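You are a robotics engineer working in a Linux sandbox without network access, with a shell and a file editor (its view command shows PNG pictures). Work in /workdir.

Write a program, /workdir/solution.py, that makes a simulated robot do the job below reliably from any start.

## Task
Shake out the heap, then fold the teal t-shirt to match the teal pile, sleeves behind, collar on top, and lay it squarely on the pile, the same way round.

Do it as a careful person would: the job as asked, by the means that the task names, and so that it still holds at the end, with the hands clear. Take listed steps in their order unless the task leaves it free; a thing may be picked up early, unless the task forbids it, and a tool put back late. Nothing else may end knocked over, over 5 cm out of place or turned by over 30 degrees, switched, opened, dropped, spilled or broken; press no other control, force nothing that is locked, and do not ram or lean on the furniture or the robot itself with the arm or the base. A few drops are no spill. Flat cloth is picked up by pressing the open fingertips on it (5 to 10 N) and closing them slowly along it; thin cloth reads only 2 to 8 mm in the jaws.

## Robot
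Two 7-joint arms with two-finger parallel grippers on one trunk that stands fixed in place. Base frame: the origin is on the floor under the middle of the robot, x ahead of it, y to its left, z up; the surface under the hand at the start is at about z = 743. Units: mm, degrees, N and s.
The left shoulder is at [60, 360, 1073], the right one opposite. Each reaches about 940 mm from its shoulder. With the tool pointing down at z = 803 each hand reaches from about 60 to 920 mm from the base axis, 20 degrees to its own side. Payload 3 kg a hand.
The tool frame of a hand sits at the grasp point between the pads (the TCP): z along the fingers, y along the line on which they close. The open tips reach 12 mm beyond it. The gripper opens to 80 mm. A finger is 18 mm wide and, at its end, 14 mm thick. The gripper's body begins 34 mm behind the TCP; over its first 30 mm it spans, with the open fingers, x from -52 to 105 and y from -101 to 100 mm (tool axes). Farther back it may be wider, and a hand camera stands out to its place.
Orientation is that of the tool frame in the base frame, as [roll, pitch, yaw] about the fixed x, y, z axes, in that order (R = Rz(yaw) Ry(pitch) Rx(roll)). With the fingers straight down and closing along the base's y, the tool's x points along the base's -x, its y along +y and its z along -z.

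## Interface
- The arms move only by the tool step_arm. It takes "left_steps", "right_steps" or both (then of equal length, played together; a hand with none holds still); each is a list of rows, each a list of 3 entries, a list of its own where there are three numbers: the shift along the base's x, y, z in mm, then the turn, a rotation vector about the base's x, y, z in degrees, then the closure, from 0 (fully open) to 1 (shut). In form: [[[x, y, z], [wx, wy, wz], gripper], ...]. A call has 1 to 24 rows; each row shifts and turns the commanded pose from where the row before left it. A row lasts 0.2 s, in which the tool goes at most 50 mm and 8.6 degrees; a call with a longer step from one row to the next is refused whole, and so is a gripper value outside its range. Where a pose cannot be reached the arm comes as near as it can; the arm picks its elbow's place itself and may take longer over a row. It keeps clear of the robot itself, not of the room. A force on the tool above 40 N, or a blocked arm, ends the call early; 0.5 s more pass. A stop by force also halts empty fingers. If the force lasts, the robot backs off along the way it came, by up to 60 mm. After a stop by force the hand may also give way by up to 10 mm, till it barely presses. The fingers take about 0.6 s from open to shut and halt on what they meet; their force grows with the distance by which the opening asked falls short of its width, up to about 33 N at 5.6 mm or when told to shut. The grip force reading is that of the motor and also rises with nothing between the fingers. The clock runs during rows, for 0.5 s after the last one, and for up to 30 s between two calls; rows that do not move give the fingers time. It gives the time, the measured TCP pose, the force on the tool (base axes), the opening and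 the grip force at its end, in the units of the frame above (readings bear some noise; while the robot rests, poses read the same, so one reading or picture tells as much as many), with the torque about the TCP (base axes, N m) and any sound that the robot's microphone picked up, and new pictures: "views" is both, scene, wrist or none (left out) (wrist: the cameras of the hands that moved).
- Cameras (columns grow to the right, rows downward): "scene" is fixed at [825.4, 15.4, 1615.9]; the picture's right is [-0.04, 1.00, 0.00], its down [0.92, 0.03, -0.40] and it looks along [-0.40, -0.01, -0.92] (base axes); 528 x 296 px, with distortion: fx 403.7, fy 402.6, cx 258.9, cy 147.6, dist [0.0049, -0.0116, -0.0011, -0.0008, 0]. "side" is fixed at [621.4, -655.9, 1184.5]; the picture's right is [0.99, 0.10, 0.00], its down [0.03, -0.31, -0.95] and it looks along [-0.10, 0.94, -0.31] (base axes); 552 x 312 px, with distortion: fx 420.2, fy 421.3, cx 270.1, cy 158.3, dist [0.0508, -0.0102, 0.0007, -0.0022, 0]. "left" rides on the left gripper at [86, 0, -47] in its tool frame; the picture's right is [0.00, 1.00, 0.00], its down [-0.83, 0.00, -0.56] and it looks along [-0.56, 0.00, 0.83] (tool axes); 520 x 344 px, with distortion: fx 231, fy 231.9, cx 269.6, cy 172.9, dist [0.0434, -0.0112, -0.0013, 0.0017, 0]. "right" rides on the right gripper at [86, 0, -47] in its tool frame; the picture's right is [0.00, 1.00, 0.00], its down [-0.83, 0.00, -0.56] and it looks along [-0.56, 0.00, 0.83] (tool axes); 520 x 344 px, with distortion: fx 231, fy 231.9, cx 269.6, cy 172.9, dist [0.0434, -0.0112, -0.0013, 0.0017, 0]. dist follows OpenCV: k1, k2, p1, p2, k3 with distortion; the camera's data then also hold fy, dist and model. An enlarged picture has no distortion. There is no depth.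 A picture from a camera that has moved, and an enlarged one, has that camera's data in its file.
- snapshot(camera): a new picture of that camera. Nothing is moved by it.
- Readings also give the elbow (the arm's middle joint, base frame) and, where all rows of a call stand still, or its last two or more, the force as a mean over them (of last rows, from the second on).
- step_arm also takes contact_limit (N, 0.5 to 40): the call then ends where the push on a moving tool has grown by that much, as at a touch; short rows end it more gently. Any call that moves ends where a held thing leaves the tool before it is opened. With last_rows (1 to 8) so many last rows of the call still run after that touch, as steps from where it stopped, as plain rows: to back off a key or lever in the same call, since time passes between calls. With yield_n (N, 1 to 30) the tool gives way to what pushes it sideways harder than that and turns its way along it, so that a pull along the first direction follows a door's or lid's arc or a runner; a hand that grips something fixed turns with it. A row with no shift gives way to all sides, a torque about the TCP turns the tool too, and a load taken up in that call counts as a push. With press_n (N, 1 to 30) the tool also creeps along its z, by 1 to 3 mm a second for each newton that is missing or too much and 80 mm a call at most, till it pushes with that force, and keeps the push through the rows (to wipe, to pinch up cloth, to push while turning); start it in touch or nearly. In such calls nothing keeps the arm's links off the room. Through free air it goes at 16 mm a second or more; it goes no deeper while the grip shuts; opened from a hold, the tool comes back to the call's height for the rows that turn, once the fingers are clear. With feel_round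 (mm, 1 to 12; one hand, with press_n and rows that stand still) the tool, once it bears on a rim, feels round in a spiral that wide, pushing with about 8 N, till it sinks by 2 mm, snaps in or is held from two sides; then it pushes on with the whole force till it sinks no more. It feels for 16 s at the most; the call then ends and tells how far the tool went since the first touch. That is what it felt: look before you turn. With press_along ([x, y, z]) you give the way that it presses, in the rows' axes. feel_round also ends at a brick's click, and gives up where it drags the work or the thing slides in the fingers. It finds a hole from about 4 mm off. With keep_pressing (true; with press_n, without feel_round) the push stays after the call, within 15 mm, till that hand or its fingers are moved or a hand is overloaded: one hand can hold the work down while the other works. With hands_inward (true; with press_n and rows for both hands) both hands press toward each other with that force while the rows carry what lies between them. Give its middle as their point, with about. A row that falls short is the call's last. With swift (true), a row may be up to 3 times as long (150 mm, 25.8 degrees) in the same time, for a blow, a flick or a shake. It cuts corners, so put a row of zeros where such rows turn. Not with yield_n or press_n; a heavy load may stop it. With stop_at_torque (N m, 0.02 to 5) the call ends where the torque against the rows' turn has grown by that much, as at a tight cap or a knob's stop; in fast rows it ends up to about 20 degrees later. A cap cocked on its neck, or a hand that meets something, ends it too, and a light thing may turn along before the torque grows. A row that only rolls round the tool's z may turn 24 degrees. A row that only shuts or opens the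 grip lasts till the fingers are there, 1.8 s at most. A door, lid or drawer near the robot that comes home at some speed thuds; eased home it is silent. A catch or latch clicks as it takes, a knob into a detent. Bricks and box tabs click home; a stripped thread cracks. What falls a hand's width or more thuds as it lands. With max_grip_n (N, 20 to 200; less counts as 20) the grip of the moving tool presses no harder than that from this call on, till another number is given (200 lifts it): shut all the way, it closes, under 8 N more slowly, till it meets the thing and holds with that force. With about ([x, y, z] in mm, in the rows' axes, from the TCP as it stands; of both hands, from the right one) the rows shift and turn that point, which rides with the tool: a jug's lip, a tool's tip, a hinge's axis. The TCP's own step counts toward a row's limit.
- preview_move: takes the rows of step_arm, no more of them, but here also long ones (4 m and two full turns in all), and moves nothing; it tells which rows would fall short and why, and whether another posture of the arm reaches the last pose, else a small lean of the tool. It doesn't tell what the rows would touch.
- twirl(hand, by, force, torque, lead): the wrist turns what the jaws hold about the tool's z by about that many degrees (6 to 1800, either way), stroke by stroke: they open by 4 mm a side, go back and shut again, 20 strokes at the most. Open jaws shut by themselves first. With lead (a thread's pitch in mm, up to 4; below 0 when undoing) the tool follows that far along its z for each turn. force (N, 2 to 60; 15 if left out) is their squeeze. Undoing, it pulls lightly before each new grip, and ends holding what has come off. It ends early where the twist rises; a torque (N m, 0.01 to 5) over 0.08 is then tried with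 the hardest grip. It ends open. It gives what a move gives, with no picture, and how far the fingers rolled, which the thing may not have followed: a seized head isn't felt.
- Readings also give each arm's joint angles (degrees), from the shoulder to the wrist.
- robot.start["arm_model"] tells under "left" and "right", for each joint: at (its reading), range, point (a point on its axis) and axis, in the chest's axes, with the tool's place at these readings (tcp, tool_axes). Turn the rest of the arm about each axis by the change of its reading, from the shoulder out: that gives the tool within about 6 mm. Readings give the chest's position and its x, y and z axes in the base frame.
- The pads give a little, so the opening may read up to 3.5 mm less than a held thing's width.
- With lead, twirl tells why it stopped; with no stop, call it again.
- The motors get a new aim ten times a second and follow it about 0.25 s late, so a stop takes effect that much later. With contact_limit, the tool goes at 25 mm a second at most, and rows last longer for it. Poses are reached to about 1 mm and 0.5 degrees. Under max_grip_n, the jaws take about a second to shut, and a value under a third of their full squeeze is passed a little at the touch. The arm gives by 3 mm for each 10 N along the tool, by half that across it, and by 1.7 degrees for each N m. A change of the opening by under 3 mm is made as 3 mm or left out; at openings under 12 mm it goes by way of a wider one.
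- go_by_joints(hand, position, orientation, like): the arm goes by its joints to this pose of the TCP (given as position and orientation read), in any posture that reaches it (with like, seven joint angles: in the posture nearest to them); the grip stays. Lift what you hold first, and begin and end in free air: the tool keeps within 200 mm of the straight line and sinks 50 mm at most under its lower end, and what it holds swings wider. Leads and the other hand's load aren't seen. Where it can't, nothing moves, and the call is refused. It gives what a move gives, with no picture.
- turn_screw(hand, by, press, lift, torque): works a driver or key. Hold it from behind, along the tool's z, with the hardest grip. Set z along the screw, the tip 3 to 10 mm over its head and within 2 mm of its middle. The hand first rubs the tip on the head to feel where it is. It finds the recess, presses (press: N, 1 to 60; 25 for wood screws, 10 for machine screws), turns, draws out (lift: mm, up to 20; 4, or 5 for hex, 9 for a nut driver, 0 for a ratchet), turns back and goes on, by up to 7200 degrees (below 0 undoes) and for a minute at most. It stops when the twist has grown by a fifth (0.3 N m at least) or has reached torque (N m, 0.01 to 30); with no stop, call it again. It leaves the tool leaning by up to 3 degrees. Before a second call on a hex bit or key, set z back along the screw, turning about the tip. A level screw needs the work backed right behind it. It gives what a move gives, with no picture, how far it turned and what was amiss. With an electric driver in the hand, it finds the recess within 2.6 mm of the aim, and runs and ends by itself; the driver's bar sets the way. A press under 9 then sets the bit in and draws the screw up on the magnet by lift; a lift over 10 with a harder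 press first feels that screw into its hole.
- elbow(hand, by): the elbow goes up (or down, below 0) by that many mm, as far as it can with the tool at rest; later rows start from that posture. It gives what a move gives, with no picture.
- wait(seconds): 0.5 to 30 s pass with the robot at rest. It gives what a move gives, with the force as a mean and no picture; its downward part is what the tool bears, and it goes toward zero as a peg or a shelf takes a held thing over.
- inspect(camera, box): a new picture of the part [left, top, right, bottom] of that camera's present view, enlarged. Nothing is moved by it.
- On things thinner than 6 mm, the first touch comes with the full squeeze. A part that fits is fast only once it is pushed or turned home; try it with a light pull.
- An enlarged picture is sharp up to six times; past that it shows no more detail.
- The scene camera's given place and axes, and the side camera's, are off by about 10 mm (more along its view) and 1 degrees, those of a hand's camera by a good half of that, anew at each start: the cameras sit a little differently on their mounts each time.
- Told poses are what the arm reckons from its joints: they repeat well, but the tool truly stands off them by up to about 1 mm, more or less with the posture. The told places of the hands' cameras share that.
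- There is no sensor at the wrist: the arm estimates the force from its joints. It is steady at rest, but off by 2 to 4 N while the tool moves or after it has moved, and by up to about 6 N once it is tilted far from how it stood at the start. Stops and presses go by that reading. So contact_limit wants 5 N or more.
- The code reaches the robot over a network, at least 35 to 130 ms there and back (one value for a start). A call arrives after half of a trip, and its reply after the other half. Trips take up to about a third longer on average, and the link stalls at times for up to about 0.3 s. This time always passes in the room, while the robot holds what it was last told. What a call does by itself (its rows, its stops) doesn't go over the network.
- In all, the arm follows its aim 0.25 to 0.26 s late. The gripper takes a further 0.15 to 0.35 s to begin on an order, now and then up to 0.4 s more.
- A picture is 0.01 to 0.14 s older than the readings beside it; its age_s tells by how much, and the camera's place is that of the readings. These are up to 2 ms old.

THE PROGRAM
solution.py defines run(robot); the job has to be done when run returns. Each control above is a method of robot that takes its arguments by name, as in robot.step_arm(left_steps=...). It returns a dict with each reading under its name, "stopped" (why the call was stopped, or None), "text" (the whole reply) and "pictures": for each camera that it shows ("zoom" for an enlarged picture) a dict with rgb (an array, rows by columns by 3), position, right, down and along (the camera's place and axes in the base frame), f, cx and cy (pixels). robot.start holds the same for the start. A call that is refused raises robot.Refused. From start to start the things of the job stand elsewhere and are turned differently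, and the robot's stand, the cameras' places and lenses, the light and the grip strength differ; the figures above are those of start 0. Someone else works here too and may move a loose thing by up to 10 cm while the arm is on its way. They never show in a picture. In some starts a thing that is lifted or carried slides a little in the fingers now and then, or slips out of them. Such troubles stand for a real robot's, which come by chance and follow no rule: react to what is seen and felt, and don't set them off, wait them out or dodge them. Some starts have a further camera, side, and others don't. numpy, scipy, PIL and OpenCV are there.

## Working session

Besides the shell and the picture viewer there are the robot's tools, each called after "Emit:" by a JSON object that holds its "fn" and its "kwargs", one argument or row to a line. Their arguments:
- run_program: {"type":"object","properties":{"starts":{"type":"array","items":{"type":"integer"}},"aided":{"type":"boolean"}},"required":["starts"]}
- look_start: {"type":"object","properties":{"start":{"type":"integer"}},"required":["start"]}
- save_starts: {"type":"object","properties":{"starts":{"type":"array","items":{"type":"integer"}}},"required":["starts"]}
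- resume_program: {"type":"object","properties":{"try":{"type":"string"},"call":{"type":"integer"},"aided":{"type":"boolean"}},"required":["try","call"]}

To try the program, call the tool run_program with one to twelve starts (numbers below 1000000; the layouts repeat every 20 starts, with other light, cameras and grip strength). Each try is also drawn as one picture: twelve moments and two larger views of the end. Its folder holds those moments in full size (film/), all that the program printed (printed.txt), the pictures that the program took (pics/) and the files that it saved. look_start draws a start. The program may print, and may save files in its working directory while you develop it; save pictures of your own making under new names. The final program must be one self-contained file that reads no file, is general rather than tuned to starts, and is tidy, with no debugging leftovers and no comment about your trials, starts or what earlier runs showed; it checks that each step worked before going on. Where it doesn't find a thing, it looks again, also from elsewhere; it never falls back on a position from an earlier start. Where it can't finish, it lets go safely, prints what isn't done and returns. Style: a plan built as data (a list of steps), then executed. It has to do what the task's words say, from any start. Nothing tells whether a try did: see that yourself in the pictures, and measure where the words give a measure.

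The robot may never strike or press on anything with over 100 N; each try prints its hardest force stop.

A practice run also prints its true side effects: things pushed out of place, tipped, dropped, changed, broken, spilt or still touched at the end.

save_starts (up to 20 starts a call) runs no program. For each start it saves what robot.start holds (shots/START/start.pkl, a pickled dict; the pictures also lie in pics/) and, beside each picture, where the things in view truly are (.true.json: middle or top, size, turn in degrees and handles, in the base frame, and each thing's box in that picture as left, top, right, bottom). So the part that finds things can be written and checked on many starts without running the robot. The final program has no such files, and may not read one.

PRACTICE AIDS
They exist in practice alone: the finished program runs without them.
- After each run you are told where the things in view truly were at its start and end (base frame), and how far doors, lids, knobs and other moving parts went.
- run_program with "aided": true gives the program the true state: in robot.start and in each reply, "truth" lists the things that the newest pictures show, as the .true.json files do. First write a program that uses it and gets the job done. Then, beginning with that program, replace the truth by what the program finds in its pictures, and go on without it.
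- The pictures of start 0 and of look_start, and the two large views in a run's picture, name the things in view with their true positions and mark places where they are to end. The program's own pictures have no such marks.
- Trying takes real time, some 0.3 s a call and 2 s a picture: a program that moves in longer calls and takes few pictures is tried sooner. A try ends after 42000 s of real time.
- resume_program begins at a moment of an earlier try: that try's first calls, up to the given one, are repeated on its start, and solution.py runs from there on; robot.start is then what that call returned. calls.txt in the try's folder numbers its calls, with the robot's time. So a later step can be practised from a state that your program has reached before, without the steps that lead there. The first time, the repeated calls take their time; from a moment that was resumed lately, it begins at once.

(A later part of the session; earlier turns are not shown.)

```bash
cd /workdir/dev && wc -l *.py && cat core.py
```

```text
   110 b1.py
   116 b2.py
   131 b3.py
    46 base.py
   119 c1.py
    79 cal0.py
   406 core.py
   354 core_old.py
    33 dbg.py
    15 e1.py
    41 e2.py
    28 e3.py
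     1 ids.py
   169 job.py
    30 mock.py
   104 moves.py
   496 sol_b1.py
    33 t1.py
    21 t2.py
    25 top.py
  2357 total
import itertools
import math
from dataclasses import dataclass, replace

import cv2
import numpy as np
from scipy import ndimage
from scipy.optimize import least_squares
from scipy.spatial.distance import cdist
from scipy.spatial.transform import Rotation

HANDS = ("left", "right")
SIDE = {"left": 1.0, "right": -1.0}
TABLE_Z = 743.0
TIP = 12.0
CELL = 2.0
GRID_X = np.arange(220.0, 1060.0, CELL)
GRID_Y = np.arange(-560.0, 640.0, CELL)
GRID = np.stack(np.meshgrid(GRID_X, GRID_Y, indexing="ij"), -1)
DOWN = np.diag([-1.0, 1.0, -1.0])
ROWS_PER_CALL = 14


def vec(*values):
    return np.array(values, float)


def unit(v):
    return np.asarray(v, float) / np.maximum(np.linalg.norm(v, axis=-1, keepdims=True), 1e-9)


def norm(v):
    return float(np.linalg.norm(v))


def heading(v):
    return math.degrees(math.atan2(v[1], v[0]))


def towards(angle):
    return vec(math.cos(math.radians(angle)), math.sin(math.radians(angle)))


def across(v):
    return vec(-v[1], v[0])


def wrap(angle, middle=0.0, period=360.0):
    return middle + (angle - middle + period / 2) % period - period / 2


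def at(xy, z):
    return vec(xy[0], xy[1], z)


def cell_of(xy):
    return (np.asarray(xy) - GRID[0, 0]) / CELL


def sample(image, xy):
    cells = cell_of(xy)
    return ndimage.map_coordinates(image, [cells[..., 0], cells[..., 1]], order=1, mode="nearest")


def disc(radius):
    size = 2 * int(round(radius / CELL)) + 1
    return cv2.getStructuringElement(cv2.MORPH_ELLIPSE, (size, size))


# ---------------------------------------------------------------- arms

def tool_matrix(yaw, lean):
    tilt = Rotation.from_rotvec(np.asarray(lean, float) @ [[0, 1, 0], [-1, 0, 0]], degrees=True)
    return (tilt * Rotation.from_euler("z", yaw, degrees=True)).as_matrix() @ DOWN


@dataclass(frozen=True)
class Pose:
    """A hand's TCP, its turn about the vertical, its body's lean (degrees, in x and y) and jaw gap."""
    p: np.ndarray
    yaw: float = 0.0
    lean: tuple = (0.0, 0.0)
    gap: float = 80.0

    def matrix(self):
        return tool_matrix(self.yaw, self.lean)

    def blend(self, other, t):
        lean = np.array(self.lean) * (1 - t) + np.array(other.lean) * t
        return Pose(self.p * (1 - t) + other.p * t, self.yaw * (1 - t) + other.yaw * t,
                    tuple(lean), self.gap * (1 - t) + other.gap * t)

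    def moved(self, *shift):
        return replace(self, p=self.p + vec(*shift))


HAND_BALLS = np.array([[0, 0, -8], [-8, -64, -66], [-8, -20, -66], [-8, 20, -66], [-8, 64, -66], [78, 0, -58],
                       [0, 0, -135], [0, 0, -195], [0, 0, -250]], float)
HAND_RADII = [22, 44, 44, 44, 44, 36, 52, 58, 58]
LEFT_RADII, RIGHT_RADII = np.array(HAND_RADII + [72, 88] + [102] * 5), np.array(HAND_RADII + [76] + [82] * 6)
HAND_CORNERS = np.array([[x, y, -34] for x, y in
                         [(-52, 0), (-35, -101), (-35, 101), (35, -101), (35, 101), (105, -25), (105, 25)]], float)
ANY_LEAN = np.array([(x, y) for x in range(-56, 57, 8) for y in range(-56, 57, 8) if math.hypot(x, y) < 60], float)
UPPER_ARM, FOREARM, FULL_STRETCH, ELBOW_ROOM = 326.6, 392.8, 700.0, 378.0


def shoulder(hand):
    return vec(60, 360 * SIDE[hand], 1073)


def tool_points(model, angles):
    """The TCP and the ends of the tool's axes at these joint angles."""
    points = np.array(model["tcp"]) + 100 * np.vstack([np.zeros(3), model["tool_axes"]])
    for axis, point, change in reversed(list(zip(model["axis"], model["point"], np.subtract(angles, model["at"])))):
        points = Rotation.from_rotvec(np.array(axis) * change, degrees=True).apply(points - point) + point
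    return points


def yaw_room(hand, pose):
    """Degrees left to the last wrist joint before its stop."""
    bearing = heading((pose.p - shoulder(hand))[:2])
    return 160 - abs(pose.yaw - bearing + 45 * SIDE[hand])


def arm_shapes(hand, pose, extra_leans, floor):
    """For each extra lean: balls that cover the arm, and the mm by which it overreaches or meets the floor."""
    matrices = tool_matrix(pose.yaw, extra_leans + pose.lean)
    axis, root = matrices[:, :, 2], shoulder(hand)
    back = pose.p - 207 * axis
    wrist = back + 88 * unit(np.cross(axis, np.cross(root - back, axis)))
    stretch = np.linalg.norm(wrist - root, axis=1, keepdims=True)
    line, span = unit(wrist - root), np.minimum(stretch, UPPER_ARM + FOREARM - 1)
    along = (UPPER_ARM ** 2 - FOREARM ** 2 + span ** 2) / (2 * span)
    rise = np.sqrt(np.maximum(UPPER_ARM ** 2 - along ** 2, 0))
    elbow = root + along * line + rise * unit(vec(0, 0, 1) - line * line[:, 2:])
    links = [wrist + (elbow - wrist) * t for t in np.linspace(0, 1, 6)] + [(elbow + root) / 2]
    balls = np.hstack([pose.p + HAND_BALLS @ matrices.transpose(0, 2, 1), np.stack(links, 1)])
    lowest = pose.p[2] + (matrices[:, 2] @ HAND_CORNERS.T).min(1)
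    outward = SIDE[hand] * elbow[:, 1] + 0.6 * np.maximum(75 + np.clip(pose.p[1] - 115, 0, 115) - elbow[:, 0], 0)
    trouble = np.maximum(stretch[:, 0] - FULL_STRETCH, 0) + np.maximum(floor + 10 - lowest, 0)
    return balls, trouble + (0.4 * np.maximum(outward - ELBOW_ROOM, 0) if hand == "left" else 0)


def can_reach(hand, pose, floor):
    return arm_shapes(hand, pose, ANY_LEAN, floor)[1].min() < 2


def leant(poses, floor, before=((0, 0), (0, 0)), choices=(ANY_LEAN, ANY_LEAN)):
    """Leans both hands till they reach and keep apart. Returns the poses, the added leans and the trouble left."""
    options = []
    for hand, last, extra in zip(HANDS, before, choices):
        balls, trouble = arm_shapes(hand, poses[hand], extra, floor)
        effort = ((extra ** 2).sum(1) + 0.7 * ((extra - last) ** 2).sum(1)) / 400
        order = np.argsort(trouble + effort)[:90]
        options.append((extra[order], balls[order], trouble[order], effort[order]))
    for count in (1, 90):
        (extra_l, balls_l, trouble_l, effort_l), (extra_r, balls_r, trouble_r, effort_r) = (
            [part[:count] for part in option] for option in options)
        gaps = cdist(balls_l.reshape(-1, 3), balls_r.reshape(-1, 3)).reshape(len(balls_l), len(LEFT_RADII), len(balls_r), -1)
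        clearance = (gaps - LEFT_RADII[:, None, None] - RIGHT_RADII).min((1, 3))
        if clearance[0, 0] >= 20:
            break
    trouble = trouble_l[:, None] + trouble_r + np.maximum(8 - clearance, 0)
    effort = effort_l[:, None] + effort_r + 0.2 * np.maximum(20 - clearance, 0)
    i, j = np.unravel_index(np.argmin(trouble + effort), trouble.shape)
    added = extra_l[i], extra_r[j]
    return ({hand: replace(poses[hand], lean=tuple(extra + poses[hand].lean)) for hand, extra in zip(HANDS, added)},
            added, float(trouble[i, j]))


def rows_through(start, waypoints, step, turn):
    """Poses of both hands, row by row, from start through the waypoints ({hand: Pose})."""
    rows = [start]
    for goal in waypoints:
        last, count = rows[-1], 1
        for hand in goal:
            angle = math.hypot(goal[hand].yaw - last[hand].yaw, norm(np.subtract(goal[hand].lean, last[hand].lean)))
            count = max(count, math.ceil(norm(goal[hand].p - last[hand].p) / step), math.ceil(angle / turn))
        rows += [{hand: last[hand].blend(goal.get(hand, last[hand]), (i + 1) / count) for hand in HANDS}
                 for i in range(count)]
    return rows[1:]


def cleared(rows, floor):
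    """The rows with the leans that they need, and the worst trouble that is left in them."""
    path, added, worst = [], np.zeros((2, 2)), 0.0
    for poses in rows:
        poses, added, trouble = leant(poses, floor, added)
        path.append(poses)
        worst = max(worst, trouble + sum(max(-yaw_room(hand, poses[hand]), 0) for hand in HANDS))
    return path, worst


class Arms:
    """Plays waypoints, each {hand: Pose}, as rows of step_arm."""

    def __init__(self, robot):
        self.robot = robot
        self.reply = robot.start
        self.pose = {hand: self.measured(hand, 0.0, self.opening(hand)) for hand in HANDS}

    def opening(self, hand):
        return float(self.reply[hand + "_opening"])

    def force(self, hand):
        return np.array(self.reply[hand + "_force"], float)

    def measured(self, hand, near_yaw, gap):
        matrix = Rotation.from_euler("xyz", self.reply[hand + "_orientation"], degrees=True).as_matrix()
        up = -matrix[:, 2]
        lean = unit(up[:2]) * math.degrees(math.acos(min(up[2], 1.0)))
        turn = DOWN @ tool_matrix(0.0, lean).T @ matrix @ DOWN
        return Pose(np.array(self.reply[hand + "_position"], float), wrap(heading(turn[:2, 0]), near_yaw),
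                    tuple(lean), gap)

    def go(self, *waypoints, step=48.0, floor=TABLE_Z, exact=False, **options):
        """Moves through the waypoints, leaning the hands where needed. Returns why it was stopped, or None."""
        most, most_turn = (149.0, 25.0) if options.get("swift") else (49.5, 8.3)
        path = rows_through(self.pose, waypoints, step, 0.8 * most_turn)
        if not exact:
            path = rows_through(self.pose, cleared(path, floor)[0], most, most_turn)
        hands = [hand for hand in HANDS if not exact or any(hand in point for point in waypoints)]
        shortfalls = 0
        while path:
            rows = path[:math.ceil(len(path) / math.ceil(len(path) / ROWS_PER_CALL))]
            if not exact and rows[-1]["left"].p[1] > max(self.pose["left"].p[1] + 40, 130):
                _, tilt, twist = self.reply["left_joint angles"][:3]
                self.untwist("left", 12 if tilt * twist > 0 else 45)
            stopped = self.play(hands, rows, options)
            if stopped:
                return stopped
            away = [max(norm(self.pose[hand].p - row[hand].p) for hand in hands) for row in rows]
            done = len(rows) if away[-1] < 15 or "press_n" in options else int(np.argmin(away)) + 1
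            shortfalls += done < len(rows)
            if shortfalls > 3:
                return "the arms fall short"
            path = rows_through(self.pose, path[done:], most, most_turn)
        return None

    def untwist(self, hand, allowed):
        """Takes the twist out of an upper arm, so that its elbow stands upright; the hand ends where it is."""
        angles, model = np.array(self.reply[hand + "_joint angles"]), self.robot.start["arm_model"][hand]
        if abs(angles[2]) <= allowed:
            return
        bearing, goal = heading(self.pose[hand].p - shoulder(hand)), tool_points(model, angles)
        guess = [-SIDE[hand] * bearing, 20, 0, 100, 0, 80, SIDE[hand] * (self.pose[hand].yaw - bearing)]
        like = least_squares(lambda q: np.r_[(tool_points(model, q) - goal).ravel(), q[2]], guess).x
        try:
            self.reply = self.robot.go_by_joints(hand=hand, position=self.reply[hand + "_position"],
                                                 orientation=self.reply[hand + "_orientation"], like=like.tolist())
        except self.robot.Refused as e:
            log('      X refused', e)

    def play(self, hands, path, options):
        steps = {}
        for hand in hands:
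            poses = [self.pose[hand]] + [row[hand] for row in path]
            steps[hand + "_steps"] = [
                [(b.p - a.p).round(3).tolist(),
                 Rotation.from_matrix(b.matrix() @ a.matrix().T).as_rotvec(degrees=True).round(4).tolist(),
                 float(np.clip(1 - b.gap / 80, 0, 1))] for a, b in zip(poses, poses[1:])]
        self.reply = self.robot.step_arm(**steps, **options)
        stopped = self.reply["stopped"]
        for hand in hands:
            told = path[-1][hand]
            found = self.measured(hand, (told.yaw + self.pose[hand].yaw) / 2, told.gap)
            astray = stopped or "press_n" in options or norm(found.p - told.p) > 4
            self.pose[hand] = found if astray else told.blend(found, 0.4)
        return stopped


# ---------------------------------------------------------------- cameras

class View:
    """One picture of a hand camera, with the camera's corrected place."""

    def __init__(self, picture, hand, mount):
        self.rgb, self.hand = picture["rgb"], hand
        self.told_place = np.array(picture["position"], float)
        axes = np.array([picture["right"], picture["down"], picture["along"]], float).T
        self.told_axes = Rotation.from_matrix(axes).as_matrix()
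        self.lens = np.array([[picture["f"], 0, picture["cx"]],
                              [0, picture.get("fy", picture["f"]), picture["cy"]], [0, 0, 1]], float)
        self.dist = np.array(picture.get("dist", np.zeros(5)), float)
        self.remount(mount)

    def remount(self, mount):
        self.place = self.told_place + self.told_axes @ mount[:3]
        self.axes = self.told_axes @ Rotation.from_rotvec(mount[3:], degrees=True).as_matrix()

    def project(self, points):
        local = (points - self.place) @ self.axes
        x, y = np.moveaxis(local[..., :2] / np.maximum(local[..., 2:], 1e-3), -1, 0)
        k1, k2, p1, p2, k3 = self.dist
        r = np.minimum(x * x + y * y, 3.0)
        gain = 1 + r * (k1 + r * (k2 + r * k3))
        u = x * gain + 2 * p1 * x * y + p2 * (r + 2 * x * x)
        v = y * gain + 2 * p2 * x * y + p1 * (r + 2 * y * y)
        return np.stack([u * self.lens[0, 0] + self.lens[0, 2], v * self.lens[1, 1] + self.lens[1, 2]], -1)

    def directions(self, pixels):
        flat = cv2.undistortPoints(np.asarray(pixels, float).reshape(-1, 1, 2), self.lens, self.dist).reshape(-1, 2)
        rays = np.c_[flat, np.ones(len(flat))]
        return rays / np.linalg.norm(rays, axis=1, keepdims=True)

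    def unhidden(self):
        """The part of the picture that the hand's own open fingers leave free."""
        rows, columns = np.indices(self.rgb.shape[:2])
        x, y = (columns - self.lens[0, 2]) / self.lens[0, 0], (rows - self.lens[1, 2]) / self.lens[1, 1]
        return ~((y > 0.24) & (abs(x) > 0.27) & (abs(x) < 0.72 + 1.2 * (y - 0.24)))

    def from_above(self, image, z, outside=0):
        pixels = self.project(np.dstack([GRID, np.full(GRID.shape[:2], z)])).astype(np.float32)
        return cv2.remap(image, pixels[..., 0], pixels[..., 1], cv2.INTER_LINEAR, borderValue=outside)

    def tealness(self):
        rgb = self.rgb.astype(np.float32)
        return (rgb[..., 1] - rgb[..., 0]) / (rgb[..., 1] + rgb[..., 0] + 20)


def fit_mounts(views):
    """How each camera sits on its hand: rays to the same feature have to meet."""
    sift = cv2.SIFT_create(1200, contrastThreshold=0.015)
    features = []
    for view in views:
        points, looks = sift.detectAndCompute(cv2.cvtColor(view.rgb, cv2.COLOR_RGB2GRAY), view.unhidden().astype(np.uint8))
        if len(points) > 10:
            features.append((view, view.directions([point.pt for point in points]), looks))
    pairs = []
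    for (a, rays_a, looks_a), (b, rays_b, looks_b) in itertools.combinations(features, 2):
        good = [m for m, n in cv2.BFMatcher().knnMatch(looks_a, looks_b, k=2) if m.distance < 0.75 * n.distance]
        if len(good) > 3:
            pairs.append((a, b, rays_a[[m.queryIdx for m in good]], rays_b[[m.trainIdx for m in good]]))

    def meetings(mounts):
        for view in views:
            view.remount(mounts.reshape(2, 6)[HANDS.index(view.hand)])
        gaps, heights = [], []
        for a, b, rays_a, rays_b in pairs:
            rays_a, rays_b, base = rays_a @ a.axes.T, rays_b @ b.axes.T, b.place - a.place
            normal = np.cross(rays_a, rays_b)
            size = np.linalg.norm(normal, axis=1) + 1e-9
            gaps.append(normal @ base / size)
            heights.append(a.place[2] + rays_a[:, 2] * (np.cross(base, rays_b) * normal).sum(1) / size ** 2)
        return np.concatenate(gaps), np.concatenate(heights)

    mounts, spread = np.zeros(12), np.tile([5, 5, 8, 0.5, 0.5, 0.5], 2)
    for gate in (20, 6, 3) if pairs else ():
        gaps, heights = meetings(mounts)
        keep = (abs(gaps) < gate) & (abs(heights - TABLE_Z - 40) < 110)
        mounts = least_squares(lambda m: np.r_[meetings(m)[0][keep], m / spread], mounts, loss="soft_l1").x
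    for view in views:
        view.remount(mounts.reshape(2, 6)[HANDS.index(view.hand)])
    return dict(zip(HANDS, mounts.reshape(2, 6)))


def teal_map(views, z):
    """Cells of the plane at height z that every camera which sees them finds covered with teal cloth."""
    seen = np.zeros(GRID.shape[:2], bool)
    covered = np.ones(GRID.shape[:2], bool)
    for view in views:
        teal = view.tealness()
        inside = ndimage.binary_fill_holes(teal > 0.08)
        teal = np.where(inside, np.maximum(teal, 0.12), teal).astype(np.float32)
        free = view.from_above(view.unhidden().astype(np.float32), z) > 0.99
        covered &= ~free | (view.from_above(teal, z) > 0.08)
        seen |= free
    return cv2.morphologyEx((covered & seen).astype(np.uint8), cv2.MORPH_OPEN, disc(2)).astype(bool)


def blobs(mask, least_area=4000):
    labels, count = ndimage.label(mask)
    found = [ndimage.binary_fill_holes(labels == i) for i in range(1, count + 1)
             if (labels == i).sum() * CELL ** 2 > least_area]
    return sorted(found, key=np.sum, reverse=True)


def outline(mask):
    contours, _ = cv2.findContours(mask.astype(np.uint8), cv2.RETR_EXTERNAL, cv2.CHAIN_APPROX_NONE)
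    cells = max(contours, key=len)[:, 0]
    return GRID[cells[:, 1], cells[:, 0]]


@dataclass
class Tip:
    """A corner of an outline: where it is, which way it points, and the share of cloth round it."""
    xy: np.ndarray
    out: np.ndarray
    filled: float


def tips_of(mask, radius=26.0):
    kernel = disc(radius).astype(np.float32)
    kernel /= kernel.sum()
    image = mask.astype(np.float32)
    edge = outline(mask)
    share = cv2.filter2D(image, -1, kernel)
    filled = sample(share, edge)
    middle = np.stack([sample(cv2.filter2D(image * GRID[..., i].astype(np.float32), -1, kernel), edge)
                       for i in range(2)], -1) / filled[:, None]
    sharpest = ndimage.minimum_filter1d(filled, 25, mode="wrap")
    found = []
    for i in np.flatnonzero((filled <= sharpest) & (filled < 0.45)):
        if all(norm(edge[i] - tip.xy) > 15 for tip in found):
            found.append(Tip(edge[i], unit(edge[i] - middle[i]), float(filled[i])))
    return found
```

```bash
cd /workdir/dev && cat moves.py job.py
```

```text
# ---------------------------------------------------------------- two-handed moves

@dataclass(frozen=True)
class Grip:
    """A pinch: its place, the heading of the cloth's edge from it, the line of closing, and the lean along that."""
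    xy: np.ndarray
    out: float
    closing: float
    gap: float = 34.0
    tilt: float = 0.0
    base: float = TABLE_Z

    def pose(self, half_turns):
        tilt = math.radians(abs(self.tilt))
        z = self.base + TIP * math.cos(tilt) + (self.gap / 2 + 14) * math.sin(tilt)
        lean = towards(self.closing) * self.tilt
        return Pose(at(self.xy + unit(lean) * TIP * math.sin(tilt), z + 7), wrap(self.closing - 90) + 180 * half_turns,
                    tuple(lean), self.gap)


@dataclass(frozen=True)
class Hold:
    """Both hands on one cloth: the point between them, the heading from the right one to the left, their distance."""
    middle: np.ndarray
    line: float
    span: float
    twists: dict

    @classmethod
    def of(cls, poses):
        left, right = (poses[hand].p for hand in HANDS)
        line = wrap(heading(left - right), 90)
        return cls((left + right) / 2, line, norm((left - right)[:2]), {hand: poses[hand].yaw - line for hand in HANDS})

    def poses(self, lean=(0.0, 0.0)):
        return {hand: Pose(self.middle + at(SIDE[hand] * self.span / 2 * towards(self.line), 0),
                           self.line + self.twists[hand], tuple(lean), 0.0) for hand in HANDS}

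    def to(self, xy, z, **changes):
        return replace(self, middle=at(xy, z), **changes)

    def way_to(self, goal):
        """Waypoints on which the hands keep their distance while the line between them turns."""
        count = 1 + int(abs(goal.line - self.line) // 20)
        return [Hold(self.middle + (goal.middle - self.middle) * t, self.line + (goal.line - self.line) * t,
                     self.span + (goal.span - self.span) * t,
                     {hand: self.twists[hand] * (1 - t) + goal.twists[hand] * t for hand in HANDS}).poses()
                for t in np.arange(1, count + 1) / count]


def choose_pinch(grips, route):
    """Which hand takes which grip, and which way round, so that the route after it can be followed."""
    plans = []
    for order in itertools.permutations(list(grips) + [None] * (2 - len(grips))):
        taken = {hand: grip for hand, grip in zip(HANDS, order) if grip}
        for half_turns in itertools.product((-1, 0, 1), repeat=len(taken)):
            pinch = {hand: taken[hand].pose(turns) for hand, turns in zip(taken, half_turns)}
            waypoints = route(pinch, taken)
            if min(yaw_room(hand, point[hand]) for point in [pinch] + waypoints for hand in point) < 0:
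                continue
            sideways = [np.outer(np.arange(-24, 25, 4), towards(grip.closing + 90 if grip else 0)) for grip in order]
            start, _, trouble = leant({**PARKED, **pinch}, max(grip.base for grip in grips), choices=sideways)
            path, worst = cleared(rows_through(start, waypoints, 130, 45), TABLE_Z)
            leans = np.mean([norm(poses[hand].lean) for poses in [start] + path for hand in HANDS])
            turning = sum(abs(pinch[hand].yaw) for hand in pinch)
            plans.append((max(trouble, worst), 0.1 * leans + 0.003 * turning, {hand: start[hand] for hand in taken}, taken))
    if not plans:
        return math.inf, None, None
    trouble, _, pinch, taken = min(plans, key=lambda plan: plan[0] + plan[1])
    return trouble, pinch, taken


PARKED = {hand: Pose(vec(600, 300 * SIDE[hand], 1130), 0, (24, 0)) for hand in HANDS}


def hanging(pinch, taken, xy, z, line):
    """The hold in which the cloth hangs with both pinched tips pointing outward."""
    hold = Hold.of(pinch)
    twists = {hand: hold.twists[hand] + wrap(hold.line + 90 - 90 * SIDE[hand] - taken[hand].out) for hand in HANDS}
    return hold.to(xy, z, line=line, twists=twists)


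def laying(hold, start, end):
    """Waypoints that lower hanging cloth onto the table while they draw it from start to end."""
    way = unit(end - start)
    slack = hold.span * 0.95
    return [hold.to(start, 1185).poses(), hold.to(end - 35 * way, TABLE_Z + 50, span=slack).poses(),
            hold.to(end, TABLE_Z + 27, span=slack).poses()]


def folding(pinch, targets, top, arch=0.7, lean=20.0):
    """Waypoints that carry each pinched point over in an arch to its target."""
    waypoints = []
    for t in (0.12, 0.3, 0.5, 0.7, 0.88, 1.0):
        waypoints.append({})
        for hand, pose in pinch.items():
            way = targets[hand] - pose.p[:2]
            rise = arch * norm(way) / 2 * math.sin(math.pi * t) ** 0.8
            z = pose.p[2] + (top - pose.p[2]) * t ** 0.5 + rise
            waypoints[-1][hand] = Pose(at(pose.p[:2] + way * t, z), pose.yaw,
                                       tuple(np.array(pose.lean) * (1 - t) + unit(way) * lean * t), 0.0)
    return waypoints


# ---------------------------------------------------------------- what the pictures show

@dataclass(frozen=True)
class Box:
    """A rectangle on the table; `along` points to the collar's end."""
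    middle: np.ndarray
    along: np.ndarray
    length: float
    width: float

    @classmethod
    def round(cls, mask, rough_along=(1.0, 0.0)):
        middle, size, angle = cv2.minAreaRect(outline(mask).astype(np.float32))
        quarter = int(np.argmax([towards(angle + 90 * i) @ rough_along for i in range(4)]))
        return cls(vec(*middle), towards(angle + 90 * quarter), size[quarter % 2] + CELL, size[1 - quarter % 2] + CELL)

    def point(self, ahead, aside):
        return self.middle + ahead * self.along + aside * across(self.along)

    def local(self, xy):
        return (xy - self.middle) @ self.along, (xy - self.middle) @ across(self.along)

    def covers(self, xy, margin=0.0):
        ahead, aside = self.local(xy)
        return (abs(ahead) < self.length / 2 + margin) & (abs(aside) < self.width / 2 + margin)


def closed(mask, radius):
    return cv2.morphologyEx(mask.astype(np.uint8), cv2.MORPH_CLOSE, disc(radius)).astype(bool)


def yellow_map(views, z):
    found = np.zeros(GRID.shape[:2], bool)
    for view in views:
        rgb = view.rgb.astype(np.float32)
        warm = rgb[..., :2].min(-1)
        found |= view.from_above((warm - rgb[..., 2]) / (warm + rgb[..., 2] + 20) * view.unhidden(), z) > 0.37
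    return cv2.morphologyEx(found.astype(np.uint8), cv2.MORPH_OPEN, disc(4)).astype(bool)


def find_pile(views):
    """The teal thing with a flower that fills its rectangle best. The flower lies at the end opposite the collar."""
    yellow, found = yellow_map(views, PILE_Z - 12), []
    for blob in blobs(closed(teal_map(views, PILE_Z - 12), 12), 15000):
        flower = yellow & Box.round(blob).covers(GRID)
        if flower.sum() > 150:
            box = Box.round(blob, Box.round(blob).middle - GRID[flower].mean(0))
            hull = cv2.convexHull(outline(blob).astype(np.float32))
            found.append((cv2.contourArea(hull) / (box.length * box.width), box))
    return max(found, key=lambda entry: entry[0])[1] if found else None


PILE_Z = 782.0
SURVEY = [{"left": Pose(vec(590, 150, 1190), 0, (20, 0)), "right": Pose(vec(590, -290, 1190), 0, (20, 0))},
          {"left": Pose(vec(600, 300, 1060), -75, (0, -28)), "right": Pose(vec(600, -280, 1060), 75, (0, 28))},
          {"left": Pose(vec(520, 200, 1020), -20, (-15, 5)), "right": Pose(vec(520, -200, 1020), 20, (-15, -5))}]
LOOKS = [{"left": Pose(vec(570, 60, 1170), 0, (28, 0)), "right": Pose(vec(570, -240, 1170), 0, (28, 0))},
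         {"left": Pose(vec(700, 60, 1120), 0, (16, 0)), "right": Pose(vec(700, -240, 1120), 0, (16, 0))}]


class Trouble(Exception):
    pass


class Job:
    def __init__(self, robot):
        self.robot, self.arms = robot, Arms(robot)
        self.mounts = {hand: np.zeros(6) for hand in HANDS}
        self.pile, self.let_go_at = None, []

    def views_from(self, *places):
        views = []
        for poses in places:
            self.arms.go(poses, step=100, swift=True)
            for hand in HANDS if poses is LOOKS[0] else ():
                self.arms.untwist(hand, 20)
            views += [View(self.robot.snapshot(camera=hand)["pictures"][hand], hand, self.mounts[hand]) for hand in poses]
        return views

    def shirt_in(self, views):
        found = blobs(closed(teal_map(views, TABLE_Z + 3) & ~self.pile.covers(GRID, 22), 8))
        if not found:
            raise Trouble("the shirt is not in view")
        return found[0]

    def survey(self):
        views = self.views_from(*SURVEY)
        self.mounts = fit_mounts(views)
        self.pile = find_pile(views)
        return views

    def look_at_pile(self):
        views = self.views_from({"left": Pose(at(self.pile.middle + (45, 0), 1040), 0, (28, 0)), "right": PARKED["right"]})
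        return views[:1]

    def pinch(self, grips, route, press=7):
        trouble, pinch, taken = choose_pinch(grips, route)
        if trouble > 25:
            raise Trouble("the hands cannot get there")
        arms = self.arms
        idle = {hand: PARKED[hand] for hand in HANDS if hand not in pinch}
        arms.go({**idle, **{hand: replace(pose, p=at(pose.p, 960)) for hand, pose in pinch.items()}}, step=100, swift=True)
        for hand in pinch:
            arms.untwist(hand, 30)
        arms.go({hand: pose.moved(0, 0, 20) for hand, pose in pinch.items()}, pinch, exact=True)
        still = {hand: replace(arms.pose[hand], gap=arms.opening(hand)) for hand in pinch}
        arms.pose.update(still)
        arms.go(still, still, {hand: replace(pose, gap=0.0) for hand, pose in still.items()},
                exact=True, press_n=press, max_grip_n=GRIP_N)
        return {hand: arms.pose[hand] for hand in pinch}, taken

    def carry(self, waypoints, step=90, **options):
        stopped = self.arms.go(*waypoints, step=step, swift=True, **options)
        if stopped or any(self.arms.opening(hand) < 0.8 for hand in waypoints[-1]):
            raise Trouble("the cloth is not held: %s" % stopped)

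    def let_go(self, gap=34.0, back=(0.0, 0.0)):
        arms = self.arms
        opened = {hand: replace(pose, gap=gap) for hand, pose in arms.pose.items() if pose.gap < 1}
        if opened:
            self.let_go_at = [pose.p[:2] for pose in opened.values()]
            arms.go(opened, {hand: pose.moved(*back, 30) for hand, pose in opened.items()},
                    {hand: pose.moved(*back, 125) for hand, pose in opened.items()}, exact=True)

    def stretch(self, hold, widest):
        """Widens the hold till the cloth is taut."""
        arms = self.arms
        while hold.span < widest:
            wider = replace(hold, span=min(hold.span + 120, widest)).poses()
            stopped = arms.go({hand: replace(arms.pose[hand], p=wider[hand].p) for hand in HANDS},
                              step=10, exact=True, contact_limit=5)
            hold = replace(hold, span=Hold.of(arms.pose).span)
            if stopped or (arms.force("right") - arms.force("left"))[:2] @ towards(hold.line) > 7 or hold.span > widest - 5:
                break
        return replace(hold, span=hold.span - 12)

    def spread(self, tips, line_for, way_for, widest, lay_step=48, inset=21.0):
        """Lifts the shirt by two tips, shakes it and lays it down, drawing it from start to end."""
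        grips = [Grip(tip.xy - inset * tip.out, heading(tip.out), heading(tip.out) + 90, 34.0, 0.0, base_at(tip.xy)) for tip in tips]
        middle = vec(570, -70)

        def lift(pinch, taken):
            low = Hold.of(pinch)
            high = hanging(pinch, taken, middle, 1200, line_for(low, taken))
            return low.to(low.middle, TABLE_Z + 90), high

        def route(pinch, taken):
            low, high = lift(pinch, taken)
            return [low.poses()] + low.way_to(high) + laying(replace(high, span=max(high.span, 0.75 * widest)), *way_for(high))

        low, high = lift(*self.pinch(grips, route))
        high = replace(high, span=high.span + (40 if widest > 400 else -20))
        self.carry([low.poses()] + low.way_to(high), step=110)
        high = self.stretch(high, widest)
        self.span = high.span
        up, down = high.to(middle, 1250).poses(), high.to(middle, 1150).poses()
        lay = laying(high, *way_for(high))
        self.carry([up, down, down, up, up, down, down, up, lay[0]], step=110)
        self.carry(lay[1:], step=lay_step)
        self.let_go()


def base_at(xy):
    return TABLE_Z if xy[0] > 490 else TABLE_Z - 3


GRIP_N = 20
```

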